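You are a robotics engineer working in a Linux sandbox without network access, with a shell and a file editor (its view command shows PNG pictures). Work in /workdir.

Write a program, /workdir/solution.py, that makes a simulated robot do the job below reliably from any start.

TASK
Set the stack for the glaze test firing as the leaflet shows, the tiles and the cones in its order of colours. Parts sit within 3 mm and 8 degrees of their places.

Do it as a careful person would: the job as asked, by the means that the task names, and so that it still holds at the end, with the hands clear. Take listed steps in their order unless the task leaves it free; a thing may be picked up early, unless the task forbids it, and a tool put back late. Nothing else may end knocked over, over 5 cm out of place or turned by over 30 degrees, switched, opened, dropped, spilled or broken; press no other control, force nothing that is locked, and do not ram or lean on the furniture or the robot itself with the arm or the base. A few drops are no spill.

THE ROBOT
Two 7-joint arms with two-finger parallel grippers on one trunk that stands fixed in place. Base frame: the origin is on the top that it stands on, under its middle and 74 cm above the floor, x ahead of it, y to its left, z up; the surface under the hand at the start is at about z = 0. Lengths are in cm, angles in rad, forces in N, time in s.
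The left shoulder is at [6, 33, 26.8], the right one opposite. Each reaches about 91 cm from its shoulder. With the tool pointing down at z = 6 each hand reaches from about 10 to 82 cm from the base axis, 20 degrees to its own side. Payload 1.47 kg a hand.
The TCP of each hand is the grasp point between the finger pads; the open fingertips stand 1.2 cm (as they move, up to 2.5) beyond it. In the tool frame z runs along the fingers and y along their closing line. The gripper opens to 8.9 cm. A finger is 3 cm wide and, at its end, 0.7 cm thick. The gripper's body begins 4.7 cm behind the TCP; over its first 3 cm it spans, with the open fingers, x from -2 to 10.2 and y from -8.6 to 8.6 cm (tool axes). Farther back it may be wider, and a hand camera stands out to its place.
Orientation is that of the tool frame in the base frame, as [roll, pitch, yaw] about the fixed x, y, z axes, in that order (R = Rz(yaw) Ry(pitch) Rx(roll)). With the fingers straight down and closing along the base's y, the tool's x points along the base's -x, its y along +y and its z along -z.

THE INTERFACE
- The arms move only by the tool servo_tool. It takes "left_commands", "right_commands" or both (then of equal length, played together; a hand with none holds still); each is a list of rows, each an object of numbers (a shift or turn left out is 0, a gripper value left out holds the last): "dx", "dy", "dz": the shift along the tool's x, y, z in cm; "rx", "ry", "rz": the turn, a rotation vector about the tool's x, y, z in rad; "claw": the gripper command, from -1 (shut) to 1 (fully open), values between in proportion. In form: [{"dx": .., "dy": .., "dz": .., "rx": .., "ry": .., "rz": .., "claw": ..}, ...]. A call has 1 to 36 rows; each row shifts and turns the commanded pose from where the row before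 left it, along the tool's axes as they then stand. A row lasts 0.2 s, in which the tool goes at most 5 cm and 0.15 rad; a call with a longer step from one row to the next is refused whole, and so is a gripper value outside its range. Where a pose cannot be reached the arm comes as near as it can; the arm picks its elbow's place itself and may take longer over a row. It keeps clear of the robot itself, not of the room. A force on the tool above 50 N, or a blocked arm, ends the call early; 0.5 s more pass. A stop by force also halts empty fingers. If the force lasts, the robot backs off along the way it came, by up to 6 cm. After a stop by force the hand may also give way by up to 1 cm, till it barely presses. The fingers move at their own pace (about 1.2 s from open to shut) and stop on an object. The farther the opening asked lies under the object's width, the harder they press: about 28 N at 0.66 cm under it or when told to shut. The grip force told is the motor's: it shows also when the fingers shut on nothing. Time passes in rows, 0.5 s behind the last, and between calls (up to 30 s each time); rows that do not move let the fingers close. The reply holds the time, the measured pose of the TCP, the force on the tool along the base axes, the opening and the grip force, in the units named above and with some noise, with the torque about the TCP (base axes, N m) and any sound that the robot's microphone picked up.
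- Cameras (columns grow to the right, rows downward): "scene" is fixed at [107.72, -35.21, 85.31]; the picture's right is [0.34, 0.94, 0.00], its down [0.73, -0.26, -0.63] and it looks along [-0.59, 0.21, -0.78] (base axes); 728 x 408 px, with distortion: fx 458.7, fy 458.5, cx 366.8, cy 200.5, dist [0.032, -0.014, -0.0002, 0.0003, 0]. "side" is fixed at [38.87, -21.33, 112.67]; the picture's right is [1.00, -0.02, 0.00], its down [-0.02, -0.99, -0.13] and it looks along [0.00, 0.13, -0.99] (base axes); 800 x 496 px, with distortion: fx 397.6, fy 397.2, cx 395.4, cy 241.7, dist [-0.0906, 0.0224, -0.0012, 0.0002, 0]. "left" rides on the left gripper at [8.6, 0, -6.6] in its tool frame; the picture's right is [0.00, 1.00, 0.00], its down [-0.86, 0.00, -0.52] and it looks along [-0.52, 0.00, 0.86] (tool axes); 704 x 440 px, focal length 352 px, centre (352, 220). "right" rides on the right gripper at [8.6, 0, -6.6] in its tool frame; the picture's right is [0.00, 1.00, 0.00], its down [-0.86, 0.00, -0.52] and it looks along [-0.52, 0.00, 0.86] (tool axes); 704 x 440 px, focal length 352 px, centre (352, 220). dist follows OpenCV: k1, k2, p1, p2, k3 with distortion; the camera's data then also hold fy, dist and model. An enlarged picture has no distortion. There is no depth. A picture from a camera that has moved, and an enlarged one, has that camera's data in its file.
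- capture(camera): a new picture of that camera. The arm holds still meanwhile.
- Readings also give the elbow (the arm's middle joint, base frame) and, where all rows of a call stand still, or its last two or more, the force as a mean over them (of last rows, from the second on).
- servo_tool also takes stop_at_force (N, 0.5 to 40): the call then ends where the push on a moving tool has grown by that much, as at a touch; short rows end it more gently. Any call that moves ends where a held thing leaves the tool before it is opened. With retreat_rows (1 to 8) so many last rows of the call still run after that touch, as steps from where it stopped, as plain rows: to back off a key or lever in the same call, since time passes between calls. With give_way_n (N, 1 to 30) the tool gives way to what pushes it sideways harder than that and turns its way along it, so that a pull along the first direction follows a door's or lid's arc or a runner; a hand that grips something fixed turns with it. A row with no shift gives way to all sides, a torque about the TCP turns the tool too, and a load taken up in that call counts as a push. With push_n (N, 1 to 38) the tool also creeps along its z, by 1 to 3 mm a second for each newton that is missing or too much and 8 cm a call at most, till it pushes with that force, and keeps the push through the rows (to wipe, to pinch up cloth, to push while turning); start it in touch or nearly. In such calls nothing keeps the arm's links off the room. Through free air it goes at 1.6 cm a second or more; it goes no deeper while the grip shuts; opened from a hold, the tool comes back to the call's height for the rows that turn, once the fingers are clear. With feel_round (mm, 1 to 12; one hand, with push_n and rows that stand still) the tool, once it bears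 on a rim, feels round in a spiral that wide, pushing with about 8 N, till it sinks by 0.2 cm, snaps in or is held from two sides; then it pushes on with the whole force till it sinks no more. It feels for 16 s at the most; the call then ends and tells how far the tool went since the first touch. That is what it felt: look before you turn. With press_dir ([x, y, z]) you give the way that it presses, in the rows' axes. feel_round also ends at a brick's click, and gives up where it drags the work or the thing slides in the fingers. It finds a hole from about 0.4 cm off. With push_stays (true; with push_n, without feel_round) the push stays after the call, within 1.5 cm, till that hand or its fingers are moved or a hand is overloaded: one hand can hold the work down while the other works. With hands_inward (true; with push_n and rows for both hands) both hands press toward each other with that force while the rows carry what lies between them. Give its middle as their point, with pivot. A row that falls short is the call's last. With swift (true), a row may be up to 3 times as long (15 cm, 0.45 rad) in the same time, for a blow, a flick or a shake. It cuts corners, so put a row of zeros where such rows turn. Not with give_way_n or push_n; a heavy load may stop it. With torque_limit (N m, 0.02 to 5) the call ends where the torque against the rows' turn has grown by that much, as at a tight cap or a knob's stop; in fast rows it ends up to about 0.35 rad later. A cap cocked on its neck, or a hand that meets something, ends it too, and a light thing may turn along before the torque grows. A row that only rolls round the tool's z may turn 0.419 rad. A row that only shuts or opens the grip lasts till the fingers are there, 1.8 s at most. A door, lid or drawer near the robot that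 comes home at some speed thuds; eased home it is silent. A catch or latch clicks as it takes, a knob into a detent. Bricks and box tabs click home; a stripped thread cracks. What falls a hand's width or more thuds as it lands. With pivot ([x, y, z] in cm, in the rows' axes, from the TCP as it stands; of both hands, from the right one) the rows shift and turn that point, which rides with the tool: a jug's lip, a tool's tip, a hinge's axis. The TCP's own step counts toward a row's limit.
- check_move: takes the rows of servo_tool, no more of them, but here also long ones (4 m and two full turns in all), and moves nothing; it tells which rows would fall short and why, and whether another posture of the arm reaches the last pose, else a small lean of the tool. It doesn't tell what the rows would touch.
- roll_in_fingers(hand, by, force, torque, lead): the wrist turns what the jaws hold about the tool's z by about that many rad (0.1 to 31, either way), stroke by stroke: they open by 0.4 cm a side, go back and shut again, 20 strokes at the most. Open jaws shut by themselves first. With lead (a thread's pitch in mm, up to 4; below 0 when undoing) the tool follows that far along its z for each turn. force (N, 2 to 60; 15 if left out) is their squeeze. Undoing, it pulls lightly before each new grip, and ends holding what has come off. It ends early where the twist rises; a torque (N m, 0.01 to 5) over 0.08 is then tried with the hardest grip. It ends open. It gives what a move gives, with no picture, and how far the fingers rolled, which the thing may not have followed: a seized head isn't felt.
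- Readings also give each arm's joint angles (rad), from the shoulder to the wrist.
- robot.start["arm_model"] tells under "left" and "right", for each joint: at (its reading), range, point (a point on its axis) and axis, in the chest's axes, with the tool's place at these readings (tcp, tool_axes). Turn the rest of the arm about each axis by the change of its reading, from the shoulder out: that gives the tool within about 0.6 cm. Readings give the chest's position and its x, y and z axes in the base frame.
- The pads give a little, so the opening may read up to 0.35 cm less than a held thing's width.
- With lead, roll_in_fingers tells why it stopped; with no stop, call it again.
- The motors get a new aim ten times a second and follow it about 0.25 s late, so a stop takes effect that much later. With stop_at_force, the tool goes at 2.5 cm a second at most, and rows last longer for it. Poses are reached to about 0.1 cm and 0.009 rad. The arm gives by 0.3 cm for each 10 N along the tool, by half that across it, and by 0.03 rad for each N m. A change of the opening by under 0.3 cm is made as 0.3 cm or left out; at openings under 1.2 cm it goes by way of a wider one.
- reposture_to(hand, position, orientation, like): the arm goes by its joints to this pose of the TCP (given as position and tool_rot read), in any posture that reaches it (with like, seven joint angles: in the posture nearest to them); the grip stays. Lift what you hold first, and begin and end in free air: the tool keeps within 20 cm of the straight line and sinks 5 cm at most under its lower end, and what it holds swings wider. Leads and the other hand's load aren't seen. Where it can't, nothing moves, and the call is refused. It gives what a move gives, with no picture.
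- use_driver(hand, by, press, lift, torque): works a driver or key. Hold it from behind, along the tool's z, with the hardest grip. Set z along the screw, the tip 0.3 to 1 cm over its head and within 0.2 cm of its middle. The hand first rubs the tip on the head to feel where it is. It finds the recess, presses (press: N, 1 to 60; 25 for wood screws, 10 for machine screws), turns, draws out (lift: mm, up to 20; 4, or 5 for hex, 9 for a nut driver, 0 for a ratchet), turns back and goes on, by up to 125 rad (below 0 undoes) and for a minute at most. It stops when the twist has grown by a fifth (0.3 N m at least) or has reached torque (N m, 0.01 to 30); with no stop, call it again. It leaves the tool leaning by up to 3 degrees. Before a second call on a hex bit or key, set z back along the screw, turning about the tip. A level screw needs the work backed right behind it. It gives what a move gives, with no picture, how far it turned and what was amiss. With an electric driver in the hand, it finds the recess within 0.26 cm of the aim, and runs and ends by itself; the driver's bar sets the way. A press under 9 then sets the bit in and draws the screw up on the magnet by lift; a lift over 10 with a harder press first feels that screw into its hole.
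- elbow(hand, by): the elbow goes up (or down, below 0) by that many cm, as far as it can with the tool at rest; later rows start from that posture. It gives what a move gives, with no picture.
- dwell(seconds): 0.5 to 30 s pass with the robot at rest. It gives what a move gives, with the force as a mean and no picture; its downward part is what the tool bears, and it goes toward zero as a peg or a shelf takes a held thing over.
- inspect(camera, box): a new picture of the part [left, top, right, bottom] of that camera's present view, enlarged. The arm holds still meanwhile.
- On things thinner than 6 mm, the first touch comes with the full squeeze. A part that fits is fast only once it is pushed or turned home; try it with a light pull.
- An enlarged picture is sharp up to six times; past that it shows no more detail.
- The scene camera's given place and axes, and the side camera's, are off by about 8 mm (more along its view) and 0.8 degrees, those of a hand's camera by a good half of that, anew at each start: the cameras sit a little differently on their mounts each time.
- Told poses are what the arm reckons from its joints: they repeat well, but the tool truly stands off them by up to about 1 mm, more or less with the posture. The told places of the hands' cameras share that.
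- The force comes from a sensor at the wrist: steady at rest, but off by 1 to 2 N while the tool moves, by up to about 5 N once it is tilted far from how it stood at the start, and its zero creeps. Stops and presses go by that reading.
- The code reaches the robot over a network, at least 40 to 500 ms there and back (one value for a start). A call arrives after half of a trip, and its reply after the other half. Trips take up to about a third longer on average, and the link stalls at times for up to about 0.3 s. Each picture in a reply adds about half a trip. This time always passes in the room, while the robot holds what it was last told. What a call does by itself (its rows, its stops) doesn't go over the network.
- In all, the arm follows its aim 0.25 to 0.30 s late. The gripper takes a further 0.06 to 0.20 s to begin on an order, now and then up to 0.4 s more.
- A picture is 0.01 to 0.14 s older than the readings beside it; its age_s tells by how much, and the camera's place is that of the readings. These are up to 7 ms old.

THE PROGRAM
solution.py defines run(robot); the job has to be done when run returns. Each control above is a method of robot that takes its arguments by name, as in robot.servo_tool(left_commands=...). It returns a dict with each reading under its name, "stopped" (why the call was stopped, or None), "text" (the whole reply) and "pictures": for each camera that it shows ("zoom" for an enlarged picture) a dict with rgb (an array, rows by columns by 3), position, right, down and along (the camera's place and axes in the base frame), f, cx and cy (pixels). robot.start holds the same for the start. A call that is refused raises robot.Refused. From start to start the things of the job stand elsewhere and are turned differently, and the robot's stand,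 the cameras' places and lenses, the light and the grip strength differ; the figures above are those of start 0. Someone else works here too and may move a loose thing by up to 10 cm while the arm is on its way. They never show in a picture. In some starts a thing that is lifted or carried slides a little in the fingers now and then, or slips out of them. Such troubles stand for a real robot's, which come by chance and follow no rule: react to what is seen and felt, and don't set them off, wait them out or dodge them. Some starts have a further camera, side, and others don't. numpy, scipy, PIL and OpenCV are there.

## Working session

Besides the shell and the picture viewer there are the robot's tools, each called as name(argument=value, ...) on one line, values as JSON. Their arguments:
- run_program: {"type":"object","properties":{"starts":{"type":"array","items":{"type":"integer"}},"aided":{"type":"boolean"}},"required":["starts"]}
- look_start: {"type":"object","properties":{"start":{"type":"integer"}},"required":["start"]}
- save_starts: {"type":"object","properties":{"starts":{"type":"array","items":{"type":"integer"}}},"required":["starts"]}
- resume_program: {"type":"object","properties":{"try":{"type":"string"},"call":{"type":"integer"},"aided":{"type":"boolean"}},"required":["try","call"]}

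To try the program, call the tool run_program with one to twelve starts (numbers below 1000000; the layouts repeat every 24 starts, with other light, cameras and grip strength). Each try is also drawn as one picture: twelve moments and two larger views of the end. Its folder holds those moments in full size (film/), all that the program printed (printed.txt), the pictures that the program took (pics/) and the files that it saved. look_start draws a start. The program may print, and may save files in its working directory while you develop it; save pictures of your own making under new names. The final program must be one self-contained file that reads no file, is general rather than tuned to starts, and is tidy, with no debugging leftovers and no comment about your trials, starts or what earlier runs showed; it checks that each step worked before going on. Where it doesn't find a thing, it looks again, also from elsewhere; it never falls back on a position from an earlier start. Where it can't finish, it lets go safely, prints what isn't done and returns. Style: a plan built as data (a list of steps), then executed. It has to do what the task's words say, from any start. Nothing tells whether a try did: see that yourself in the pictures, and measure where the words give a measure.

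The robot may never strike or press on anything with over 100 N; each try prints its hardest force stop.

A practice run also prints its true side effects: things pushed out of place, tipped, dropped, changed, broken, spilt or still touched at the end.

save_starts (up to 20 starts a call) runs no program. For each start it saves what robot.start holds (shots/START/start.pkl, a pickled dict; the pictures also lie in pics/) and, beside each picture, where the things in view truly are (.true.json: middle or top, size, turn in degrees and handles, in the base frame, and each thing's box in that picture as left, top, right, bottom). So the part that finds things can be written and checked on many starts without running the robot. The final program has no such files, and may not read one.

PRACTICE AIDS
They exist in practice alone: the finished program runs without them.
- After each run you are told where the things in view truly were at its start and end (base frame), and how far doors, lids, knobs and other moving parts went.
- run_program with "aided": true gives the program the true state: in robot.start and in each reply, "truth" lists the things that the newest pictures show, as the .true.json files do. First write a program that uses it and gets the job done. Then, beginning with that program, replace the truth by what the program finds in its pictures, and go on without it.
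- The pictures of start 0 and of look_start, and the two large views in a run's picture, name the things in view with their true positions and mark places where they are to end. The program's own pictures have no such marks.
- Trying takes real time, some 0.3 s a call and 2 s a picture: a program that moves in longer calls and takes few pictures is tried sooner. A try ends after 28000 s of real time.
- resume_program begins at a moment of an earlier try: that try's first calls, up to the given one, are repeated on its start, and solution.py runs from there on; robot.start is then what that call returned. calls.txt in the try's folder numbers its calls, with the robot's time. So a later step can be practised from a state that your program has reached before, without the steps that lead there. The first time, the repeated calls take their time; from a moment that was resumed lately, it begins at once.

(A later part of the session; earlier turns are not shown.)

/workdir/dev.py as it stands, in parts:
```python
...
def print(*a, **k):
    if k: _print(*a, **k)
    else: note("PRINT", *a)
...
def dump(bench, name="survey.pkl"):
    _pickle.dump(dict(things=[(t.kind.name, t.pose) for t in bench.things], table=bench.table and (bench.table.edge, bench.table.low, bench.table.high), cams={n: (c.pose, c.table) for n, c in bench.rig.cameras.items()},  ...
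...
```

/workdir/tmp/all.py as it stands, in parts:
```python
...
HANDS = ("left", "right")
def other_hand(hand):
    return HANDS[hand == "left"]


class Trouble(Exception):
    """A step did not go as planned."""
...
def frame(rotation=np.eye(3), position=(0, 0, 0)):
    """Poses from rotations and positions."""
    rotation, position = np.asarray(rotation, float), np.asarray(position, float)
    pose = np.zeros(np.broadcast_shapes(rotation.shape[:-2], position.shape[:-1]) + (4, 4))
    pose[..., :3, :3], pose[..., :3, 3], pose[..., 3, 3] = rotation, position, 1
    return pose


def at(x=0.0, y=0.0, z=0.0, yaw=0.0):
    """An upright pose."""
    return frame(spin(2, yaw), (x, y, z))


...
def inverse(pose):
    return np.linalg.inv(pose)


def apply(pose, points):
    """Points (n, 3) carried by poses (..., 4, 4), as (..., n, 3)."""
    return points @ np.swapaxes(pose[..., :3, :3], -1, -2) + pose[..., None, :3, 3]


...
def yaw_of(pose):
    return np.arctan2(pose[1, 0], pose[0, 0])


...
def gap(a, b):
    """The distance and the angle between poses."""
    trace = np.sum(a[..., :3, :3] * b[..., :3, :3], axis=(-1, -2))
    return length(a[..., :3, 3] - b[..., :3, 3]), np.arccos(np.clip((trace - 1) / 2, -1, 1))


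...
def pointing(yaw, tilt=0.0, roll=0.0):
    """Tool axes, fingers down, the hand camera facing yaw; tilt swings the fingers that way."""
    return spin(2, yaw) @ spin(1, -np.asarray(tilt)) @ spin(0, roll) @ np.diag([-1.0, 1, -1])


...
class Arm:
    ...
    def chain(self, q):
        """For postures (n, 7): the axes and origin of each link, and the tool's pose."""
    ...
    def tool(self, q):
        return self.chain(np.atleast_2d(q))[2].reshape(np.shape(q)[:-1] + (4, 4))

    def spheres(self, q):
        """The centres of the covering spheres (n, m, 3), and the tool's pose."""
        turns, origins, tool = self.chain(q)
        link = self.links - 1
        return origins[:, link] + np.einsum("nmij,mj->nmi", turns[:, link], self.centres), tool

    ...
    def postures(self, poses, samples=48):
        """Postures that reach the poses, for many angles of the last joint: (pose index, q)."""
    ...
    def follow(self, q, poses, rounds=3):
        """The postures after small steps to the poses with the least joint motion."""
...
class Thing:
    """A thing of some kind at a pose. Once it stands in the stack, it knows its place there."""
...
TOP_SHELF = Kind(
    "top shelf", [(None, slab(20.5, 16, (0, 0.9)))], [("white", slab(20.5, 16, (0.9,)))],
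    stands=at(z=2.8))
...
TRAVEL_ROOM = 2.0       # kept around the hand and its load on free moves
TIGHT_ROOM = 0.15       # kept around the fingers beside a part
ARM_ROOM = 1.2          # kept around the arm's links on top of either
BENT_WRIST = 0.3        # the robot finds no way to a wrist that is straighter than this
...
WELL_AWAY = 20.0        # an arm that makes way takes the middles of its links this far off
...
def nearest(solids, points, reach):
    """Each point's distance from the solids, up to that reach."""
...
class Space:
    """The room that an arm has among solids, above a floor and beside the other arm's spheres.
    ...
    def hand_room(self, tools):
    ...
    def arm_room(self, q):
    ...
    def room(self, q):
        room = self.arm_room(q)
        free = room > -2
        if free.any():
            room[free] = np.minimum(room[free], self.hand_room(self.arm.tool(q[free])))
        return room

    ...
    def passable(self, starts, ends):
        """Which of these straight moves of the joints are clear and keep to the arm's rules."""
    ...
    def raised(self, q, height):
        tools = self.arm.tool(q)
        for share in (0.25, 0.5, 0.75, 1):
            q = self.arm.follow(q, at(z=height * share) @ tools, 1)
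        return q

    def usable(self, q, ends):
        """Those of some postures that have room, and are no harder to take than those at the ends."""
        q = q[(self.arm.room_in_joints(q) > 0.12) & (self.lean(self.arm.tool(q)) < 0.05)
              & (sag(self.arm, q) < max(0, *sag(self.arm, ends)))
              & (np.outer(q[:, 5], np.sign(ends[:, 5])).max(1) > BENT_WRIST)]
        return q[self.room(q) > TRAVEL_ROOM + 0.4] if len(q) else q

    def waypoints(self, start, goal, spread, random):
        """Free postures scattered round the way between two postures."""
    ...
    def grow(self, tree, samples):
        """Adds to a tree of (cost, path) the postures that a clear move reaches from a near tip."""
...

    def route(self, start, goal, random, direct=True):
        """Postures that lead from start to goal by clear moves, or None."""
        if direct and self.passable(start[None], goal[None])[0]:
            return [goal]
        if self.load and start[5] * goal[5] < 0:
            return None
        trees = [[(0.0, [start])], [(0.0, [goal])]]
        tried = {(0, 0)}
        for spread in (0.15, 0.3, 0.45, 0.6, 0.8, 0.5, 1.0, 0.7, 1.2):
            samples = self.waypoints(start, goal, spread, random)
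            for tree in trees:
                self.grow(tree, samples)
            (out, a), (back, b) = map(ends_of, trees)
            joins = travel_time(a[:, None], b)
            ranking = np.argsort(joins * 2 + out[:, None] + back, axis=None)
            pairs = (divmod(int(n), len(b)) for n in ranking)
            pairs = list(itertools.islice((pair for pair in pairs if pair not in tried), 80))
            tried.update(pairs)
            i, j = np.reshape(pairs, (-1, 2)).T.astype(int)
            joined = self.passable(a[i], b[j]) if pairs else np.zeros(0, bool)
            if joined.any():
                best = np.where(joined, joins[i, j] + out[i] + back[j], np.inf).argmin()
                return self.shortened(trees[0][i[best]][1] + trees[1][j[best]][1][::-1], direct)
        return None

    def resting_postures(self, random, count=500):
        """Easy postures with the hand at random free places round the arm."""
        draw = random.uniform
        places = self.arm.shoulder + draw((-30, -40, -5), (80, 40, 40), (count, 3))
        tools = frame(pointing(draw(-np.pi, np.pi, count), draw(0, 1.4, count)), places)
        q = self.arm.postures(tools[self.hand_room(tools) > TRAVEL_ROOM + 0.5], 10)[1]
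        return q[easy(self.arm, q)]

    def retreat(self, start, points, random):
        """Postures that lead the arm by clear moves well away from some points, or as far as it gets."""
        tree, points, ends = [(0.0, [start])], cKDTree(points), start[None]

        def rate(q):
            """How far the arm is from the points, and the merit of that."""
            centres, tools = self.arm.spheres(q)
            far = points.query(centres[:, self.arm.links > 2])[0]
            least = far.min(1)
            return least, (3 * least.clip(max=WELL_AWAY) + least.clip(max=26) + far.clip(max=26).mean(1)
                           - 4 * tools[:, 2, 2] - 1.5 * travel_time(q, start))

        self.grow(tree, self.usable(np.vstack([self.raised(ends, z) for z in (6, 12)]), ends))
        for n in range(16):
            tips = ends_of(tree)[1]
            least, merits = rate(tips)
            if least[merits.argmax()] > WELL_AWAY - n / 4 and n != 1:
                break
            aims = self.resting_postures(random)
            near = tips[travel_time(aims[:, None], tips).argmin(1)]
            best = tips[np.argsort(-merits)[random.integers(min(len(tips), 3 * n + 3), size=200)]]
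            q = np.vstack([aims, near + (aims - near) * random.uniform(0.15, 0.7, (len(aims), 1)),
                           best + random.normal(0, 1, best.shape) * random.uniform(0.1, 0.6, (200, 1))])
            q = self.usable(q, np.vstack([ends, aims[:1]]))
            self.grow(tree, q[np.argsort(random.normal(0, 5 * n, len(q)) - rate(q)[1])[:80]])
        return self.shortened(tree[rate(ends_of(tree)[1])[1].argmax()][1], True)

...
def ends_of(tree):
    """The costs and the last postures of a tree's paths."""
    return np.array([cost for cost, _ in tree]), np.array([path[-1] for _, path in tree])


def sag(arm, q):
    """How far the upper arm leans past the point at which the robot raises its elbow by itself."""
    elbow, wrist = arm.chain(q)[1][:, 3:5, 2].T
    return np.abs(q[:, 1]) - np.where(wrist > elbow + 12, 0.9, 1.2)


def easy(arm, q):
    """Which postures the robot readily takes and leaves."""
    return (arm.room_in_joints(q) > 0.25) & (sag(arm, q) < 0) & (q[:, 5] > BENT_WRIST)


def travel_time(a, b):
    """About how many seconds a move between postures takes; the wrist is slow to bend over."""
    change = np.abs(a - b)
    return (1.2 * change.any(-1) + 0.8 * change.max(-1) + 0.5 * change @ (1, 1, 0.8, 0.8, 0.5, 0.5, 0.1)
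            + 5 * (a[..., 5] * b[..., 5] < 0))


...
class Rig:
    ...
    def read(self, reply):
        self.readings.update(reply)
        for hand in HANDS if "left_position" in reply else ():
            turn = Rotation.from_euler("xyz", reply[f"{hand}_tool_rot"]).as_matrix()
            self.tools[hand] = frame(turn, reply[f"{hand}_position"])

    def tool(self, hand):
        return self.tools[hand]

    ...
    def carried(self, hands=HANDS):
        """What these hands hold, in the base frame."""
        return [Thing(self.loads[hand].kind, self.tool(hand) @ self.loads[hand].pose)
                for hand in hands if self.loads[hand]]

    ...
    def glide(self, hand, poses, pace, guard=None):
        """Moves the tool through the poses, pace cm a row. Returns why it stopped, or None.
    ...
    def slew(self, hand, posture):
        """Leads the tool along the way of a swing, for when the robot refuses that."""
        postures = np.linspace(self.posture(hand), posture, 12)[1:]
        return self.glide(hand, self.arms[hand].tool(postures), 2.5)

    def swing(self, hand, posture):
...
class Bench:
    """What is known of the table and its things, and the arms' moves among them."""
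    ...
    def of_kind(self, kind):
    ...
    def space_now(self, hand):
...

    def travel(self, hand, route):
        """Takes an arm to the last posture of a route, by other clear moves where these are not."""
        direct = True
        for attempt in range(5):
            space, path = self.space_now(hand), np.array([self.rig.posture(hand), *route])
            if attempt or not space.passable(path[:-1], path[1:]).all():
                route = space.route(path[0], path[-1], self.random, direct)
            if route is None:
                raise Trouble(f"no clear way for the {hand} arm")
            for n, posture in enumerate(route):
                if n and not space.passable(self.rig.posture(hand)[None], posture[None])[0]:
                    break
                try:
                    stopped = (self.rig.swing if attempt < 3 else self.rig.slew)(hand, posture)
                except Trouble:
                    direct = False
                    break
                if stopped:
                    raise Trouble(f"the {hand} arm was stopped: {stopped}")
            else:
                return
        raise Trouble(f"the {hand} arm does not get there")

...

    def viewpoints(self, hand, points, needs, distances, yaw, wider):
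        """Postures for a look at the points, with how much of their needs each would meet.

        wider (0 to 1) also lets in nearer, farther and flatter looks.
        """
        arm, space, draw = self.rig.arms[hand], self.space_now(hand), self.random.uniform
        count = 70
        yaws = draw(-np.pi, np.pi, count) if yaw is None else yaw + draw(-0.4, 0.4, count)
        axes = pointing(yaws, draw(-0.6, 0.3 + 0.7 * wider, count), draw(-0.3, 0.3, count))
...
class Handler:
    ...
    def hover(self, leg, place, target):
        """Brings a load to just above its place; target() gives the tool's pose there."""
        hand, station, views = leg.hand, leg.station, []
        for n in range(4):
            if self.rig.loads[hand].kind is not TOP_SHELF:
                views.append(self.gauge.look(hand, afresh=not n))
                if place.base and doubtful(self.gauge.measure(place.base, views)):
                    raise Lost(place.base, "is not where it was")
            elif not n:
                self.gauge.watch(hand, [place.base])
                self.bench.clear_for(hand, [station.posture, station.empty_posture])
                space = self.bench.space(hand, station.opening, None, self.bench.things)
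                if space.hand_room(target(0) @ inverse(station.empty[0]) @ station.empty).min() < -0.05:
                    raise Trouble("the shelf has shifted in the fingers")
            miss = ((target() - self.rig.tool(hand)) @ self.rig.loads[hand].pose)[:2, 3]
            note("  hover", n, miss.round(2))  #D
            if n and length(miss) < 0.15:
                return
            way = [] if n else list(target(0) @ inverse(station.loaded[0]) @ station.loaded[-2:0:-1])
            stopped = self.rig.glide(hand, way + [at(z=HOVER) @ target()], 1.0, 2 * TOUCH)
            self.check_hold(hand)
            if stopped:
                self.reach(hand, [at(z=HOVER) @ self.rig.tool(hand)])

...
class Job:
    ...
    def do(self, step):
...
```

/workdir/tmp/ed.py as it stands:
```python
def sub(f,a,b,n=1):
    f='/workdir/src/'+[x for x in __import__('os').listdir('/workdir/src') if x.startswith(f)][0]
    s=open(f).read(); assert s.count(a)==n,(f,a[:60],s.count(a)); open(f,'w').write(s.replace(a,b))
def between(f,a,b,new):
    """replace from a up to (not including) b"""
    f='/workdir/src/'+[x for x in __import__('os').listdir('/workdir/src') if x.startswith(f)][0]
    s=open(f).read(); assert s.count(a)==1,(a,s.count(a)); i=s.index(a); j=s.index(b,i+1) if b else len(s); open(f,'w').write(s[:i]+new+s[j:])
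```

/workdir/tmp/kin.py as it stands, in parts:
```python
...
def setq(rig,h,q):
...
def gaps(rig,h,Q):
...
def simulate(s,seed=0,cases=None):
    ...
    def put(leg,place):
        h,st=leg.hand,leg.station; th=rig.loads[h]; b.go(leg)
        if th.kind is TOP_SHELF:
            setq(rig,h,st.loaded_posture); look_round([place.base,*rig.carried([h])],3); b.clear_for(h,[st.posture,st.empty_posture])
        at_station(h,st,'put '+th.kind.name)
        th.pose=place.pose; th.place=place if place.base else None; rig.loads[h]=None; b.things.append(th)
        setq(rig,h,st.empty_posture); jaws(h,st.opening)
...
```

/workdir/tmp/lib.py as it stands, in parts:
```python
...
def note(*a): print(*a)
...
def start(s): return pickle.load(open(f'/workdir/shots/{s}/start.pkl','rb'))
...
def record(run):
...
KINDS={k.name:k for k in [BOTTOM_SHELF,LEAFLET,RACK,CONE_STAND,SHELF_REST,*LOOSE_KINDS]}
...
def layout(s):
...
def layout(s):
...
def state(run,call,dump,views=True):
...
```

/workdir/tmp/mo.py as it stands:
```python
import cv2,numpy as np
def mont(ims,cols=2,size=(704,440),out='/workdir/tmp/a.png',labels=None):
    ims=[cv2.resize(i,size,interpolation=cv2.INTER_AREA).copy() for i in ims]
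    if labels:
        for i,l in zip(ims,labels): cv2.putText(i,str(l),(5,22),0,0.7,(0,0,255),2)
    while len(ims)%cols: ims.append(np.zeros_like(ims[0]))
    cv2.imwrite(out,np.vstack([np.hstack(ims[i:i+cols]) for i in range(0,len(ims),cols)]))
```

```bash
cd /workdir/tmp; cat > e82.py <<'E'
from ed import *
sub('50','''            aims = self.resting_postures(random)
            near = tips[travel_time(aims[:, None], tips).argmin(1)]
            best = tips[np.argsort(-merits)[random.integers(min(len(tips), 3 * n + 3), size=200)]]
            q = np.vstack([aims, near + (aims - near) * random.uniform(0.15, 0.7, (len(aims), 1)),
                           best + random.normal(0, 1, best.shape) * random.uniform(0.1, 0.6, (200, 1))])
            q = self.usable(q, np.vstack([ends, aims[:1]]))
''','''            aims = self.resting_postures(random)
            best = tips[np.argsort(-merits)[random.integers(min(len(tips), 3 * n + 3), size=200)]]
            near = random.normal(best, random.uniform(0.1, 0.6, (len(best), 1)))
            q = np.vstack([aims, toward(tree, aims, random), near])
            q = self.usable(q, np.vstack([ends, aims[:1]]))
''')
sub('50','''        for spread in (0.15, 0.3, 0.45, 0.6, 0.8, 0.5, 1.0, 0.7, 1.2):
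            samples = self.waypoints(start, goal, spread, random)
            for tree in trees:
                self.grow(tree, samples)
''','''        for spread in (0.15, 0.3, 0.45, 0.6, 0.8, 0.5, 1.0, 0.7, 1.2):
            samples = self.waypoints(start, goal, spread, random)
            for tree, other in (trees, trees[::-1]):
                self.grow(tree, samples)
                if spread > 0.45:
                    steps = toward(tree, np.vstack([samples, ends_of(other)[1][-30:]]), random)
                    self.grow(tree, self.usable(steps, np.array([start, goal])))
''')
sub('50','''def sag(arm, q):''','''def toward(tree, aims, random):
    """Postures that lie part of the way from a tree's nearest tips to some aims."""
    tips = ends_of(tree)[1]
    near = tips[travel_time(aims[:, None], tips).argmin(1)]
    return near + (aims - near) * random.uniform(0.15, 0.7, (len(aims), 1))


def sag(arm, q):''')
sub('50','''        """Postures that lead the arm by clear moves well away from some points, or as far as it gets."""
        tree, points, ends = [(0.0, [start])], cKDTree(points), start[None]
''','''        """Postures that lead the arm by clear moves well away from some points, or as far as can be."""
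        tree, points, ends = [(0.0, [start])], cKDTree(points), start[None]
''')
sub('50','''        self.grow(tree, self.usable(np.vstack([self.raised(ends, z) for z in (6, 12)]), ends))
        for n in range(16):
''','''        if rate(ends)[0] > WELL_AWAY:
            return []
        self.grow(tree, self.usable(np.vstack([self.raised(ends, z) for z in (6, 12)]), ends))
        for n in range(16):
''')
sub('50','''            if least[merits.argmax()] > WELL_AWAY - n / 4 and n != 1:
''','''            if n > 1 and least[merits.argmax()] > WELL_AWAY - n / 4:
''')
between('70','    def travel(self','    def viewpoints(self','''    def need_room(self, hand, postures):
        """Makes sure that an arm's links would have room in these postures."""
        if self.space(hand, 0, None, self.things).arm_room(np.array(postures)).min() < -1:
            raise Trouble(f"the {hand} arm would have no room")

    def travel(self, hand, route):
        """Takes an arm to the last posture of a route, by other clear moves where these are not.

        If the robot keeps refusing to swing the arm, and it has ample room, the tool is led along.
        """
        self.need_room(hand, route[-1:])
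        direct = True
        for attempt in range(5):
            space, path = self.space_now(hand), np.array([self.rig.posture(hand), *route])
            if attempt or not space.passable(path[:-1], path[1:]).all():
                route = space.route(path[0], path[-1], self.random, direct)
            if route is None:
                raise Trouble(f"no clear way for the {hand} arm")
            for n, posture in enumerate(route):
                now = self.rig.posture(hand)
                if n and not space.passable(now[None], posture[None])[0]:
                    break
                led = attempt > 2 and space.arm_room(np.linspace(now, posture, 12)).min() > 3
                try:
                    stopped = (self.rig.slew if led else self.rig.swing)(hand, posture)
                except Trouble:
                    direct = False
                    break
                if stopped:
                    raise Trouble(f"the {hand} arm was stopped: {stopped}")
            else:
                return
        raise Trouble(f"the {hand} arm does not get there")

    def make_way(self, hand, points):
        """Moves an arm well clear of the points, unless it is so already."""
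        route = self.space_now(hand).retreat(self.rig.posture(hand), points, self.random)
        if route:
            note("  make way", hand, len(route))  #D
            self.travel(hand, route)

    def clear_for(self, hand, station, route=()):
        """Has the other arm make way for an arm that will take a route and work at a station."""
        arm, load = self.rig.arms[hand], self.rig.loads[hand]
        stops = [station.loaded_posture, station.posture, station.empty_posture]
        path = [self.rig.posture(hand), *route, *stops]
        centres, tools = arm.spheres(np.vstack(np.linspace(path[:-1], path[1:], 8)))
        points = [centres[:, arm.links > 2].reshape(-1, 3)]
        if load:
            points.append(apply(tools @ load.pose, load.kind.corners[:8]).reshape(-1, 3))
        self.make_way(other_hand(hand), np.vstack(points))
        self.need_room(hand, stops)

    def go(self, leg):
        """Takes a hand along a leg, to the outer end of its station."""
        hand, station = leg.hand, leg.station
        self.clear_for(hand, station, leg.route)
        self.travel(hand, leg.route)
        tools = np.array([station.loaded[-1], station.empty[0], station.empty[-1]])
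        self.need_room(hand, self.rig.arms[hand].follow(np.tile(self.rig.posture(hand), (3, 1)), tools, 8))

''')
sub('80','''self.bench.clear_for(hand, [station.posture, station.empty_posture])''','''self.bench.clear_for(hand, station)''')
sub('60','''        return self.glide(hand, self.arms[hand].tool(postures), 2.5)
''','''        stopped = self.glide(hand, self.arms[hand].tool(postures), 0.5, 12)
        return stopped or ("it fell short" if gap(self.aims[hand], self.tool(hand))[0] > 1 else None)
''')
E
python e82.py; sed -i 's/b.clear_for(h,\[st.posture,st.empty_posture\])/b.clear_for(h,st)/' kin.py; export OMP_NUM_THREADS=1 OPENBLAS_NUM_THREADS=1; (python t80.py 19 > k1.txt 2>&1 & python t80.py 23 > k2.txt 2>&1; wait); cat k1.txt k2.txt; (timeout 500 python kin.py 8 9 10 18  > k1.txt 2>&1 & timeout 500 python kin.py 13 19 23 21 > k2.txt 2>&1; wait); cat k1.txt k2.txt | cut -c1-300
```

```text
19 cpu 0.9 move 2.4 2>19/1 10>20/1 12>18/1 14>17/1 11>18/1 17>18/1 18>22/1 15>23/1 6>19/1 13>19/1 12>20/2 10>20/2 9>19/1 9>16/1 9>19/1 12>23/1 1>19/1 14>23/1 10>32/1 16>27/1 19>20/2 2>39/1
23 cpu 1.1 move 2.3 14>29/1 8>28/1 6>27/1 19>26/1 11>27/1 1>20/3 1>18/1 7>31/1 9>26/1 10>28/1 15>28/1 19>27/1 5>27/1
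8 0 cpu 106 way 39 moves 94 t 240 []
9 0 cpu 125 way 30 moves 86 t 206 []
10 0 cpu 115 way 21 moves 84 t 214 ['extension 1: no clear way for the right arm.', 'extension 1: no clear way for the right arm.', 'extension 1: no clear way for the right arm.', 'extension 1: no clear way for the right arm.', 'extension 1: no clear way for the right arm.', 'extension 1: no clear w
18 0 cpu 105 way 21 moves 88 t 244 ['handover']
13 0 cpu 120 way 34 moves 100 t 243 ['handover']
19 0 cpu 108 way 29 moves 89 t 234 ['handover']
23 0 cpu 121 way 18 moves 85 t 232 ['0 of 2 views of top shelf', 'handover', 'handover']
21 0 cpu 129 way 18 moves 100 t 238 ['handover', 'handover']
```

```bash
cd /workdir/tmp; grep "^10" k1.txt | cut -c300-; cat > t82.py <<'E'
import kin
from kin import *
tr=Bench.travel
def travel(self,hand,route):
    try: tr(self,hand,route)
    except Trouble as e:
        o=other_hand(hand); sp=self.space_now(hand); now=self.rig.posture(hand); a=self.rig.arms
        print(e,'| load',self.rig.loads[hand] and self.rig.loads[hand].kind.name,now.round(1),a[hand].tool(now)[:3,3].round(),'->',route[-1].round(1),a[hand].tool(route[-1])[:3,3].round(),len(route),'rooms',sp.room(np.array([now,*route])).round(1),'other',self.rig.posture(o).round(1),self.rig.tool(o)[:3,3].round(),'gap',gaps(self.rig,hand,[now]).round(1),gaps(self.rig,hand,[route[-1]]).round(1),flush=True)
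        path=np.array([now,*route]); print('    ',sp.passable(path[:-1],path[1:]),[gaps(self.rig,hand,np.linspace(x,y,10)).round(1) for x,y in zip(path,path[1:])])
        raise
Bench.travel=travel
simulate(10)
E
OMP_NUM_THREADS=1 python t82.py | cut -c1-330
```

```text
way for the right arm.']
no clear way for the right arm | load None [-1.   1.   1.4  1.1 -1.1  1.6 -1.6] [ 67. -57.  23.] -> [ 0.   1.   1.2  1.4 -1.   1.4 -1.9] [50. 11. 13.] 1 rooms [2.6 1. ] other [-0.3  0.6 -1.7  2.2  1.1  1.5  0.4] [  9. -10.  17.] gap 6.8 3.7
     [False] [3.6]
no clear way for the right arm | load None [-1.   1.   1.4  1.1 -1.1  1.6 -1.6] [ 67. -57.  23.] -> [ 0.   1.   1.2  1.4 -0.9  1.3 -1.1] [50. 11. 13.] 1 rooms [2.6 1. ] other [-0.3  0.6 -1.7  2.2  1.1  1.5  0.4] [  9. -10.  17.] gap 6.8 3.7
     [False] [3.6]
no clear way for the right arm | load None [-1.   1.   1.4  1.1 -1.1  1.6 -1.6] [ 67. -57.  23.] -> [ 0.1  0.9  1.1  1.4 -0.8  1.3 -2.4] [50. 11. 13.] 1 rooms [2.6 1.1] other [-0.3  0.6 -1.7  2.2  1.1  1.5  0.4] [  9. -10.  17.] gap 6.8 3.8
     [False] [3.6]
no clear way for the right arm | load None [-1.   1.   1.4  1.1 -1.1  1.6 -1.6] [ 67. -57.  23.] -> [ 0.1  1.   1.1  1.4 -0.9  1.3 -0.3] [50. 11. 13.] 1 rooms [2.6 1.1] other [-0.3  0.6 -1.7  2.2  1.1  1.5  0.4] [  9. -10.  17.] gap 6.8 3.8
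     [False] [3.6]
no clear way for the right arm | load None [-1.   1.   1.4  1.1 -1.1  1.6 -1.6] [ 67. -57.  23.] -> [ 0.   1.1  1.3  1.4 -1.   1.4  0.2] [50. 11. 13.] 1 rooms [2.6 1. ] other [-0.3  0.6 -1.7  2.2  1.1  1.5  0.4] [  9. -10.  17.] gap 6.8 3.7
     [False] [3.6]
no clear way for the right arm | load None [-1.   1.   1.4  1.1 -1.1  1.6 -1.6] [ 67. -57.  23.] -> [ 0.   1.   1.2  1.4 -0.9  1.3  1. ] [50. 11. 13.] 1 rooms [2.6 1. ] other [-0.3  0.6 -1.7  2.2  1.1  1.5  0.4] [  9. -10.  17.] gap 6.8 3.7
     [False] [3.6]
10 0 cpu 93 way 14 moves 84 t 214 ['extension 1: no clear way for the right arm.', 'extension 1: no clear way for the right arm.', 'extension 1: no clear way for the right arm.', 'extension 1: no clear way for the right arm.', 'extension 1: no clear way for the right arm.', 'extension 1: no clear way for the right arm.']
```

```bash
cd /workdir/tmp; cat > t82.py <<'E'
import kin
from kin import *
cases=[]
tr=Bench.travel
def travel(self,hand,route):
    try: tr(self,hand,route)
    except Trouble as e:
        pickle.dump(cases[-2:],open('lay/cases100.pkl','wb')); sys.exit()
Bench.travel=travel
simulate(10,0,cases)
E
OMP_NUM_THREADS=1 python t82.py | cut -c1-330; cat > t83.py <<'E'
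from lib import *
from kin import setq
b=layout(10)
g=Space.grow
for c in pickle.load(open('lay/cases100.pkl','rb')):
    b.things=[Thing(KINDS[n],p) for n,p in c['things']]
    for h in HANDS: setq(b.rig,h,c['q'][h]); b.rig.readings[h+'_width']=c['w'][h]
    h=c['hand']; arm=b.rig.arms[h]; now=b.rig.posture(h); tree=cKDTree(c['points'])
    ap=lambda q: tree.query(arm.spheres(q)[0][:,arm.links>2])[0].min(1)
    print(h,now.round(1),arm.chain(now[None])[1][0,3:].round(),ap(now[None]),b.table.edge[:3,3],yaw_of(b.table.edge))
    def grow(self,t,s):
        g(self,t,s); tips=ends_of(t)[1]; A=ap(tips); print('   ',len(s),len(t),A.max().round(),len(s) and ap(s).max().round(),tips[A.argmax()].round(1),arm.tool(tips[A.argmax()])[:3,3].round())
    Space.grow=grow
    print(b.space_now(h).retreat(now,c['points'],b.random))
E
python t83.py
```

```text
right [-1.   1.   1.4  1.1 -1.1  1.6 -1.6] [[ 24. -51.  41.]
 [ 59. -54.  48.]
 [ 59. -54.  48.]
 [ 67. -57.  23.]] [42.539] [ 0. 47.  0.] 1.5707963267948966
[]
left [ 0.1  0.7 -1.5  2.3  1.7  1.2  1.1] [[ 26.  30.  49.]
 [ 21.  -2.  34.]
 [ 21.  -2.  34.]
 [ 34. -12.  14.]] [19.952] [ 0. 47.  0.] 1.5707963267948966
    2 3 20.0 16.0 [ 0.1  0.7 -1.5  2.3  1.7  1.2  1.1] [ 34. -12.  14.]
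    80 69 24.0 25.0 [ 0.2  0.6 -1.7  2.4  1.4  1.3  1.1] [ 24. -10.  17.]
    80 134 24.0 40.0 [ 0.2  0.6 -1.7  2.4  1.4  1.3  1.1] [ 24. -10.  17.]
[array([ 0.181,  0.557, -1.727,  2.356,  1.361,  1.255,  1.129])]
```

```bash
cd /workdir/tmp; cat > e83.py <<'E'
from ed import *
sub('70','''        points = [centres[:, arm.links > 2].reshape(-1, 3)]
''','''        points = [centres.reshape(-1, 3)]
''')
E
python e83.py; cat > t84.py <<'E'
from lib import *
b=layout(10); sp=b.space_now('left'); now=b.rig.posture('left')
E0=np.zeros((0,7))
print(sp.usable(E0,now[None]).shape, toward([(0.,[now])],E0,b.random).shape, sp.resting_postures(b.random,1).shape)
Space.resting_postures=lambda s,r: E0
print(sp.retreat(now,np.array([b.rig.tool('left')[:3,3]]),b.random))
Space.usable=lambda s,q,e: E0
print(sp.retreat(now,np.array([b.rig.tool('left')[:3,3]]),b.random))
E
python t84.py;  export OMP_NUM_THREADS=1 OPENBLAS_NUM_THREADS=1; (SEED=1 python kin.py 10 0 1 2 3 4 5 6 7 8 9 11 > k1.txt 2>&1 & SEED=1 python kin.py 23 12 13 14 15 16 17 18 19 20 21 22 > k2.txt 2>&1; wait); cat k1.txt k2.txt | cut -c1-300
```

```text
(0, 7) (0, 7) (2, 7)
[array([-0.945,  0.94 ,  1.441,  1.109, -1.044,  1.719,  1.909]), array([-0.844,  0.781,  1.295,  0.874, -1.139,  1.624,  1.956])]
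[]
Still running in the background as job /tmp/bash_jobs.1000/5849a406af9e (pid 14230).
```

```bash
cd /workdir/tmp; cat k1.txt k2.txt | cut -c1-220; cat > t85.py <<'E'
from lib import *
from kin import setq
run='027_start95'
import subprocess
L=open(f'/workdir/runs/{run}/log.txt').read().splitlines()
calls=[int(l[1:].split()[0]) for l in L if 'round 0' in l]; print(calls)
for call in calls[::2]:
    b=state(run,call,'after_check of the lower level',False)
    h=min(HANDS,key=b.rig.width); o=other_hand(h); th=b.of_kind(TOP_SHELF)[0]
    T=[r['truth'] for n,_,_,r in record(run) if n<=call and not isinstance(r,str) and r.get('truth')][-1]
    pos=[l for l in L if 'handover' in l and int(l[1:].split()[0])<=call][-1]; print(pos,h,b.rig.tool(h)[:3,3],b.rig.tool(h)[:3,2],b.rig.tool(o)[:3,3],b.rig.posture(o))
    b.things.remove(th); c=b.rig.tool(h)@at(z=6); th.pose=inverse(b.rig.tool(h))@at(*c[:3,3]); b.rig.loads[h]=th
    (held,)=b.rig.carried([h]); pts=apply(held.pose,held.kind.corners)+(0,0,.3)
    sp=b.space_now(o); print('room',sp.room(b.rig.posture(o)[None]))
    for yaw in np.arange(4)*np.pi/2+np.pi/4:
        op=[x for w in (0,.5,1,1) for x in b.viewpoints(o,pts,np.ones(len(pts)),(24,36),yaw,w)]
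        print('  ',round(yaw,1),len(op),[bool(sp.route(b.rig.posture(o),x[2],b.random)) for x in op[:3]])
E
OMP_NUM_THREADS=1 python t85.py
```

```text
10 1 cpu 98 way 23 moves 91 t 228 ['pick extension gap 4.0', 'extension 3: the right arm would have no room.']
0 1 cpu 83 way 21 moves 96 t 236 []
1 1 cpu 88 way 17 moves 77 t 189 []
2 1 cpu 110 way 17 moves 79 t 201 ['handover']
3 1 cpu 89 way 16 moves 90 t 225 ['1 of 2 views of top shelf', 'handover']
4 1 cpu 77 way 12 moves 82 t 207 []
5 1 cpu 81 way 12 moves 85 t 209 []
6 1 cpu 78 way 16 moves 85 t 211 []
7 1 cpu 106 way 12 moves 93 t 254 ['handover', 'handover', 'handover']
8 1 cpu 59 way 16 moves 95 t 235 []
9 1 cpu 64 way 15 moves 86 t 209 []
11 1 cpu 52 way 7 moves 77 t 205 []
23 1 cpu 156 way 11 moves 94 t 247 ['0 of 2 views of top shelf', 'top shelf: no clear way for the left arm.', '0 of 2 views of top shelf', 'top shelf: no clear way for the left arm.', '0 of 2 views of top shelf', 'top sh
12 1 cpu 83 way 15 moves 74 t 188 []
13 1 cpu 159 way 38 moves 103 t 249 ['handover', 'plaque: the right arm would have no room.', 'plaque: the right arm would have no room.']
14 1 cpu 81 way 22 moves 86 t 209 ['handover']
15 1 cpu 73 way 10 moves 78 t 206 ['handover']
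16 1 cpu 80 way 20 moves 80 t 191 []
17 1 cpu 89 way 18 moves 86 t 215 ['handover']
18 1 cpu 52 way 12 moves 90 t 236 ['handover']
19 1 cpu 51 way 14 moves 86 t 216 ['handover']
20 1 cpu 47 way 9 moves 79 t 200 []
21 1 cpu 64 way 10 moves 100 t 234 ['0 of 2 views of top shelf', 'handover', 'handover']
22 1 cpu 43 way 8 moves 73 t 190 []
[335, 335, 338]
[333 t612 c125]  handover [ 54.452 -25.493  32.4  ] right [ 55.63 -35.86  32.81] [0.579 0.815 0.004] [-11.25  22.76  29.92] [-1.733 -1.018 -0.602  2.424 -0.288  1.782  0.981]
room [2.6]
   0.8 0 []
   2.4 0 []
   3.9 0 []
   5.5 9 [False, False, False]
[336 t629 c139]  handover [ 49.48  -17.247  30.988] right [ 51.12 -27.49  31.45] [ 0.543  0.84  -0.001] [-11.25  22.76  29.92] [-1.733 -1.018 -0.602  2.424 -0.288  1.782  0.981]
room [2.6]
   0.8 0 []
   2.4 2 [False, False]
   3.9 0 []
   5.5 6 [True, False, False]
```

```bash
cd /workdir/tmp; grep "^23" k2.txt | cut -c200-; cat > t86.py <<'E'
import kin
from kin import *
fails=[]; rt=Space.route; n=[0]
def route(self,a,b,r,direct=True):
    x=rt(self,a,b,r,direct); n[0]+=1
    if x is None and not self.load: fails.append((self,a,b))
    return x
Space.route=route
for s in sys.argv[1:]:
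    s,seed=map(int,s.split(':')); simulate(s,seed); print(len(fails),n)
pickle.dump(fails,open(f'lay/fails{sys.argv[1]}.pkl','wb'))
E
export OMP_NUM_THREADS=1 OPENBLAS_NUM_THREADS=1; (python t86.py 23:1 23:2 > k1.txt 2>&1 & python t86.py 13:1 21:1 3:1 > k2.txt 2>&1; wait); cat k1.txt k2.txt | cut -c1-200
```

```text
f top shelf', 'top shelf: no clear way for the left arm.', '0 of 2 views of top shelf', 'top shelf: no clear way for the left arm.', '1 of 2 views of top shelf', 'handover', 'handover']
23 1 cpu 100 way 7 moves 94 t 247 ['0 of 2 views of top shelf', 'top shelf: no clear way for the left arm.', '0 of 2 views of top shelf', 'top shelf: no clear way for the left arm.', '0 of 2 views of 
12 [92]
23 2 cpu 59 way 7 moves 93 t 248 ['1 of 2 views of top shelf', 'handover', 'handover']
16 [172]
13 1 cpu 102 way 25 moves 103 t 249 ['handover', 'plaque: the right arm would have no room.', 'plaque: the right arm would have no room.']
16 [109]
21 1 cpu 72 way 11 moves 100 t 234 ['0 of 2 views of top shelf', 'handover', 'handover']
16 [195]
3 1 cpu 61 way 12 moves 90 t 225 ['1 of 2 views of top shelf', 'handover']
16 [266]
```

```bash
cd /workdir/tmp; cat > t87.py <<'E'
from lib import *
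F=pickle.load(open(f'lay/fails{sys.argv[1]}.pkl','rb'))
if len(sys.argv)>2:
    for sp,a,b in F: print(a.round(1),sp.arm.tool(a)[:3,3].round(),b.round(1),sp.arm.tool(b)[:3,3].round(),sp.room(np.array([a,b])).round(1),len(sp.spheres[1]))
else:
    r=np.random.default_rng(5); out=[]; t=time.time()
    for sp,a,b in F:
        x=[sp.route(a,b,r) for _ in range(2)]; out.append(''.join(str(len(y)) if y else 'X' for y in x))
    print(' '.join(out),round((time.time()-t)/len(F)/2,1))
E
export OMP_NUM_THREADS=1 OPENBLAS_NUM_THREADS=1; python t87.py 23:1 v | awk 'NR%2'; python t87.py 13:1 v | awk 'NR%3==1'; (python t87.py 23:1 > k1.txt & python t87.py 13:1 > k2.txt; wait); cat k1.txt k2.txt
```

```text
[-2.1 -0.9 -0.6  2.5  0.1  1.9  0.9] [-4. 23. 31.] [-0.5  0.6 -1.2  0.8  1.1  1.7 -1.4] [ 46. -17.  50.] [2.6 2.6] 30
[-2.1 -0.9 -0.6  2.5  0.1  1.9  0.9] [-4. 23. 31.] [-0.3  0.5 -1.   1.3  0.8  1.3  1.8] [ 47. -18.  40.] [2.6 2.6] 30
[-2.1 -0.9 -0.6  2.5  0.1  1.9  0.9] [-4. 23. 31.] [ 0.   0.7 -1.9  1.5  1.3  2.1  1. ] [36. -6. 45.] [2.6 2.6] 30
[-2.1 -0.9 -0.6  2.5  0.1  1.9  0.9] [-4. 23. 31.] [-1.3  0.6  0.8  1.  -0.2  0.9  2.6] [ 60. -19.  47.] [2.6 2.6] 30
[-2.1 -0.9 -0.6  2.5  0.1  1.9  0.9] [-4. 23. 31.] [-1.6 -0.3  0.9  2.  -0.7  0.8 -1.8] [45. -5. 44.] [2.6 2.6] 30
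[-2.1 -0.9 -0.6  2.5  0.1  1.9  0.9] [-4. 23. 31.] [-0.4  0.8 -0.4  0.6 -0.6  1.8 -1.8] [ 45. -15.  43.] [2.6 2.6] 30
[ 0.5 -0.4 -2.7  2.8 -2.1 -1.  -2.1] [18. 11. 14.] [ 0.3  0.5 -1.7  1.7  0.3  1.3  1.8] [ 30. -14.  35.] [2.6 2.6] 30
[ 2.1 -0.8 -2.8  0.8 -0.6  1.6  0.6] [ 44. -23.  31.] [ 0.4  0.3 -1.4  1.8  0.1  1.1 -2.2] [39. -9. 31.] [2.6 2.6] 30
[-0.9  0.8 -0.6  2.1  1.2  2.1  1.7] [32.  6. 10.] [ 0.2  0.5 -1.   1.4  0.3  1.4  0.2] [53. -2. 31.] [0.8 2.6] 30
[-0.9  0.8 -0.6  2.1  1.2  2.1  1.7] [32.  6. 10.] [-0.1  0.8 -1.1  1.6  0.8  1.2  1.6] [ 40. -14.  12.] [0.8 2.6] 1
[-0.9  0.8 -0.6  2.1  1.2  2.1  1.7] [32.  6. 10.] [-1.8  0.9  1.2  1.6 -0.9  1.3 -0.6] [ 40. -14.  12.] [0.8 2.6] 1
[-0.9  0.8 -0.6  2.1  1.2  2.1  1.7] [32.  6. 10.] [-0.9  0.5 -0.1  1.7  0.1  1.   2. ] [ 40. -14.  12.] [0.8 2.6] 1
[-0.9  0.8 -0.6  2.1  1.2  2.1  1.7] [32.  6. 10.] [-0.8  0.5 -0.2  1.7  0.1  1.  -1.2] [ 40. -14.  12.] [0.8 2.6] 1
[-0.9  0.8 -0.6  2.1  1.2  2.1  1.7] [32.  6. 10.] [-1.9  0.8  1.2  1.8 -0.6  0.9 -0.8] [ 41. -14.  12.] [0.8 2.6] 1
XX XX XX XX XX XX XX 2X 3X XX XX XX 5X XX XX X3 0.5
XX XX XX XX XX XX XX XX XX XX XX XX XX XX XX XX 0.6
```

```bash
cd /workdir/tmp; cat > t88.py <<'E'
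from lib import *
F=pickle.load(open(f'lay/fails13:1.pkl','rb')); r=np.random.default_rng(0)
sp,a,b=F[5]; arm=sp.arm
print(arm.shoulder,arm.tool(a)[:3,2],'arm',sp.arm_room(a[None]),'hand',sp.hand_room(arm.tool(a[None])),arm.chain(a[None])[1][0,3:].round())
for z in (3,6,12,22):
    q=sp.raised(a[None],z); Q=np.linspace(a,q[0],6); print(z,sp.passable(a[None],q),len(sp.usable(q,a[None])),sp.arm_room(Q).round(1),sp.hand_room(arm.tool(Q)).round(1))
for sd in (.05,.1,.2,.4):
    q=r.normal(a,sd,(300,7)); u=sp.usable(q,a[None]); print(sd,len(u),sp.passable(np.tile(a,(len(u),1)),u).sum() if len(u) else 0,(sp.room(q)>1.2).sum())
c=arm.spheres(a[None])[0][0]; print((nearest(sp.solids,c,12)-arm.radii).round(1),arm.links)
F=pickle.load(open(f'lay/fails23:1.pkl','rb')); sp,a,b=F[0]; arm=sp.arm
g=Space.grow
def grow(self,t,s):
    g(self,t,s); tips=ends_of(t)[1]; P=arm.tool(tips)[:,:3,3]; print('   ',len(s),len(t),P.min(0).round(),P.max(0).round(),tips[:,0].min().round(1),tips[:,0].max().round(1))
Space.grow=grow
print(arm.chain(a[None])[1][0,3:].round()); sp.route(a,b,r)
E
python t88.py
```

```text
[ 6.017 32.999 26.8  ] [ 0.762  0.648 -0.   ] arm [0.811] hand [2.4] [[20. 13. 44.]
 [12. -9. 17.]
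 [12. -9. 17.]
 [32.  6. 10.]]
3 [ True] 0 [0.8 0.8 0.8 0.6 0.5 0.4] [2.4 2.6 2.6 2.6 2.6 2.6]
6 [ True] 0 [0.8 0.7 0.4 0.2 0.1 0. ] [2.4 2.6 2.6 2.6 2.6 2.6]
12 [False] 0 [ 0.8  0.4 -0.1 -0.1  0.3  0.7] [2.4 2.6 2.6 2.6 2.6 2.6]
22 [False] 0 [ 0.8 -0.2 -0.  -0.5 -0.3  0.7] [2.4 2.6 2.6 2.6 2.6 2.6]
0.05 0 0 5
0.1 4 0 7
0.2 11 0 24
0.4 23 0 36
[6.  6.  6.  6.7 6.7 6.7 6.1 6.1 6.3 6.3 6.3 7.  7.  7.  7.  7.3 7.3 6.3 2.5 2.7 2.  3.8 5.7 5.  8.3 5.6 5.4 6.4 3.2 3.2] [2 2 2 2 2 2 3 3 4 4 4 4 4 4 4 5 5 5 6 6 6 6 7 7 7 7 7 7 7 7]
[[ 13.  51.  49.]
 [-16.  32.  52.]
 [-16.  32.  52.]
 [ -4.  23.  31.]]
    10 5 [-4. 20. 31.] [-2. 25. 43.] -2.1 -2.0
    10 7 [ 36. -17.  46.] [46. -3. 54.] -1.1 -0.5
    10 9 [-11.  20.  27.] [-2. 29. 58.] -2.2 -1.4
    10 11 [ 35. -19.  43.] [46.  3. 54.] -1.1 -0.5
    5 12 [-11.  15.  27.] [-2. 29. 58.] -2.2 -1.4
    5 13 [ 35. -19.  43.] [49.  3. 58.] -1.1 -0.5
    11 16 [-20.  15.  27.] [ 6. 33. 58.] -2.2 -1.3
    7 21 [-20.  15.  27.] [ 6. 33. 58.] -2.2 -1.3
    11 14 [ 35. -19.  43.] [49.  3. 58.] -1.1 -0.5
    1 15 [ 35. -19.  43.] [49.  3. 58.] -1.1 -0.5
    6 24 [-20.  15.  27.] [ 6. 33. 58.] -2.2 -1.3
    4 28 [-31.  15.  27.] [ 6. 33. 58.] -2.2 -1.3
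    6 16 [ 35. -19.  43.] [49.  3. 58.] -1.1 -0.5
    1 17 [ 35. -19.  43.] [49.  3. 58.] -1.1 -0.5
    8 32 [-36.  15.  27.] [ 6. 33. 66.] -2.2 -0.9
    8 40 [-36.  15.  27.] [ 6. 33. 66.] -2.2 -0.9
    8 19 [ 35. -19.  41.] [49.  3. 58.] -1.1 -0.5
    2 21 [ 35. -19.  41.] [49.  3. 58.] -1.1 -0.5
    6 44 [-36.   3.  27.] [ 6. 53. 66.] -2.5 -0.9
    4 48 [-36.   3.  27.] [ 6. 53. 66.] -2.5 -0.9
    6 22 [ 35. -19.  41.] [49.  3. 58.] -1.1 -0.5
    1 23 [ 35. -19.  41.] [49.  3. 58.] -1.1 -0.5
    13 53 [-51.   3.  27.] [ 6. 65. 66.] -2.5 -0.9
    7 60 [-51.   3.  27.] [ 6. 65. 66.] -2.5 -0.9
    13 24 [ 35. -19.  41.] [49.  3. 58.] -1.1 -0.5
    2 26 [ 35. -19.  41.] [49.  3. 58.] -1.1 -0.5
    4 62 [-51.   3.  27.] [ 6. 65. 66.] -2.5 -0.9
    2 64 [-51.   3.  27.] [ 6. 65. 66.] -2.5 -0.9
    4 28 [ 14. -19.  41.] [49. 17. 58.] -1.1 -0.1
    4 30 [ 14. -19.  41.] [49. 17. 58.] -1.1 -0.1
```

```bash
cd /workdir/tmp; cat > e84.py <<'E'
from ed import *
sub('50','''    def usable(self, q, ends):
''','''    def usable(self, q, ends, room=WAYPOINT_ROOM):
''')
sub('50','''        return q[self.room(q) > TRAVEL_ROOM + 0.4] if len(q) else q
''','''        return q[self.room(q) > room] if len(q) else q
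''')
sub('50','''TIGHT_ROOM = 0.15 ''','''WAYPOINT_ROOM = 2.4     # and where such a move turns
TIGHT_ROOM = 0.15 ''')
sub('50','''    def route(self, start''','''    def resting_postures(self, random, count=500):
        """Easy postures with the hand at random free places round the arm."""
        draw = random.uniform
        places = self.arm.shoulder + draw((-30, -40, -5), (80, 40, 40), (count, 3))
        tools = frame(pointing(draw(-np.pi, np.pi, count), draw(0, 1.4, count)), places)
        q = self.arm.postures(tools[self.hand_room(tools) > WAYPOINT_ROOM], 10)[1]
        return q[easy(self.arm, q)]

    def sprouts(self, tree, centres, random):
        """Postures into which a tree may grow: toward resting postures, and toward some centres.

        While it is in a tight place, any posture with more room than it has will do.
        """
        tips = ends_of(tree)[1]
        aims = np.vstack([self.resting_postures(random), random.normal(random.choice(centres, 250), 0.6)])
        near = tips[travel_time(aims[:, None], tips).argmin(1)]
        q = near + (aims - near) * random.uniform(0.05, 1.2, (len(aims), 1)).clip(max=1)
        room = min(WAYPOINT_ROOM, self.room(tips[-20:]).max() + 0.05)
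        return self.usable(random.permutation(q), np.array([tips[0], np.abs(tips[0])]), room)

    def route(self, start''')
between('50','''    def resting_postures(self, random, count=500):
        """Easy postures with the hand at random free places round the arm."""
        draw = random.uniform
        places = self.arm.shoulder + draw((-30, -40, -5), (80, 40, 40), (count, 3))
        tools = frame(pointing(draw(-np.pi, np.pi, count), draw(0, 1.4, count)), places)
        q = self.arm.postures(tools[self.hand_room(tools) > TRAVEL_ROOM + 0.5]''','    def retreat(self','')
sub('50','''                if spread > 0.45:
                    steps = toward(tree, np.vstack([samples, ends_of(other)[1][-30:]]), random)
                    self.grow(tree, self.usable(steps, np.array([start, goal])))
''','''                if spread > 0.45 and not self.load:
                    self.grow(tree, self.sprouts(tree, ends_of(tree + other)[1], random)[:120])
''')
between('50','''            aims = self.resting_postures(random)
''','''            self.grow(tree, q[np.argsort(random''','''            q = self.sprouts(tree, tips[np.argsort(-merits)[:3 * n + 3]], random)
''')
between('50','def toward(tree','def sag(arm','')
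sub('50','''        tree, points, ends = [(0.0, [start])], cKDTree(points), start[None]
''','''        tree, points = [(0.0, [start])], cKDTree(points)
''')
sub('50','''        if rate(ends)[0] > WELL_AWAY:
            return []
        self.grow(tree, self.usable(np.vstack([self.raised(ends, z) for z in (6, 12)]), ends))
        for n in range(16):
            tips = ends_of(tree)[1]
            least, merits = rate(tips)
            if n > 1 and least[merits.argmax()] > WELL_AWAY - n / 4:
''','''        for n in range(16):
            tips = ends_of(tree)[1]
            least, merits = rate(tips)
            if n != 1 and least[merits.argmax()] > WELL_AWAY - n / 4:
''')
E
python e84.py; export OMP_NUM_THREADS=1 OPENBLAS_NUM_THREADS=1;  (python t87.py 23:1 > k1.txt & python t87.py 13:1 > k2.txt; wait); cat k1.txt k2.txt;  (python t80.py 8 9 10 > k1.txt 2>&1 & python t80.py 13 19 23 > k2.txt 2>&1; wait); cat k1.txt k2.txt
```

```text
XX XX XX XX XX X2 XX 43 23 3X XX X3 44 45 22 22 2.2
35 34 X4 X4 43 X4 4X 4X 44 34 X4 XX 44 X4 5X 55 1.7
8 cpu 0.6 move 2.4 1>29/1 1>19/2 13>20/1 16>21/1 20>21/1 20>22/1 5>26/1 2>24/1 9>28/1 1>21/2 12>18/1 1>30/1 2>22/1 13>24/1 3>19/2 16>23/1 14>27/1 18>26/1 2>18/2 7>20/1 2>27/1 17>23/1 17>19/1
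9 cpu 0.5 move 2.2 9>27/1 2>22/1 17>21/1 12>21/1 13>23/1 14>20/1 12>18/1 4>27/1 17>24/1 4>29/1 2>26/1 14>20/1 3>26/1 11>26/1 7>19/2 7>23/2 7>31/1 18>25/2 1>32/1 11>26/1 20>29/1 2>41/1
10 cpu 0.5 move 2.1 12>23/1 16>20/2 16>21/1 17>25/1 17>22/1 18>21/1 18>21/1 9>22/1 20>23/1 12>19/1 18>22/1 2>27/1 18>26/1 18>27/1 1>18/2 2>25/1 2>18/1 2>28/1 19>28/1 17>27/1 5>25/2 6>28/1
13 cpu 0.6 move 2.0 15>21/2 17>20/1 4>32/1 12>29/1 1>19/1 14>20/1 1>28/1 2>28/1 15>26/1 19>28/1 19>27/1 10>23/1 19>26/1 20>30/1 19>27/1 13>19/1 18>24/1 14>23/1 8>42/1 1>29/1 14>31/1 13>25/1 3>27/1 17>28/1 20>27/1
19 cpu 0.6 move 2.4 2>19/1 10>22/1 12>20/1 14>18/1 11>18/1 17>20/1 18>23/1 15>22/1 6>22/2 13>20/1 12>22/1 10>20/1 9>18/2 9>18/1 9>22/1 12>24/1 1>20/1 14>25/1 10>27/1 16>27/1 19>23/1 2>35/1
23 cpu 0.6 move 2.2 14>30/1 8>27/1 6>29/1 19>30/1 11>27/1 1>22/3 1>20/1 7>24/1 9>26/1 10>27/1 15>26/1 19>29/1 5>26/1
```

```bash
cd /workdir/tmp; cat > e85.py <<'E'
from ed import *
sub('50','''np.argsort(joins * 2 + out[:, None] + back, axis=None)''','''np.argsort(joins * (2 + len(tried) / 20) + out[:, None] + back, axis=None)''')
sub('50','''np.array([tips[0], np.abs(tips[0])]), room)''','''tips[:1], room)''')
sub('50','''              & (np.outer(q[:, 5], np.sign(ends[:, 5])).max(1) > BENT_WRIST)]''','''              & (np.outer(q[:, 5], [1, *np.sign(ends[:, 5])]).max(1) > BENT_WRIST)]''')
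E
python e85.py; export OMP_NUM_THREADS=1 OPENBLAS_NUM_THREADS=1;  (python t87.py 23:1 > k1.txt & python t87.py 13:1 > k2.txt; wait); cat k1.txt k2.txt; python t88.py | tail -22
```

```text
36 44 44 43 64 65 45 34 33 34 43 24 55 44 33 43 1.2
35 X3 XX 4X 44 44 XX 54 44 44 4X 45 34 44 XX 45 1.9
0.1 4 0 7
0.2 11 0 24
0.4 23 0 36
[6.  6.  6.  6.7 6.7 6.7 6.1 6.1 6.3 6.3 6.3 7.  7.  7.  7.  7.3 7.3 6.3 2.5 2.7 2.  3.8 5.7 5.  8.3 5.6 5.4 6.4 3.2 3.2] [2 2 2 2 2 2 3 3 4 4 4 4 4 4 4 5 5 5 6 6 6 6 7 7 7 7 7 7 7 7]
[[ 13.  51.  49.]
 [-16.  32.  52.]
 [-16.  32.  52.]
 [ -4.  23.  31.]]
    10 5 [-4. 20. 31.] [-2. 25. 43.] -2.1 -2.0
    10 7 [ 36. -17.  46.] [46. -3. 54.] -1.1 -0.5
    10 9 [-11.  20.  27.] [-2. 29. 58.] -2.2 -1.4
    10 11 [ 35. -19.  43.] [46.  3. 54.] -1.1 -0.5
    5 12 [-11.  15.  27.] [-2. 29. 58.] -2.2 -1.4
    5 13 [ 35. -19.  43.] [49.  3. 58.] -1.1 -0.5
    11 16 [-20.  15.  27.] [ 6. 33. 58.] -2.2 -1.3
    106 83 [-27.   5.  22.] [22. 46. 70.] -2.8 -0.3
    11 14 [ 35. -19.  43.] [49.  3. 58.] -1.1 -0.5
    50 37 [ 34. -20.  37.] [54.  3. 60.] -1.2 -0.5
    7 85 [-27.   5.  22.] [22. 46. 70.] -2.8 -0.3
    120 166 [-42.  -1.  16.] [33. 52. 73.] -2.8 0.6
    7 38 [ 34. -20.  37.] [54.  3. 60.] -1.2 -0.5
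    75 68 [ 10. -20.  26.] [56. 16. 74.] -1.3 -0.4
```

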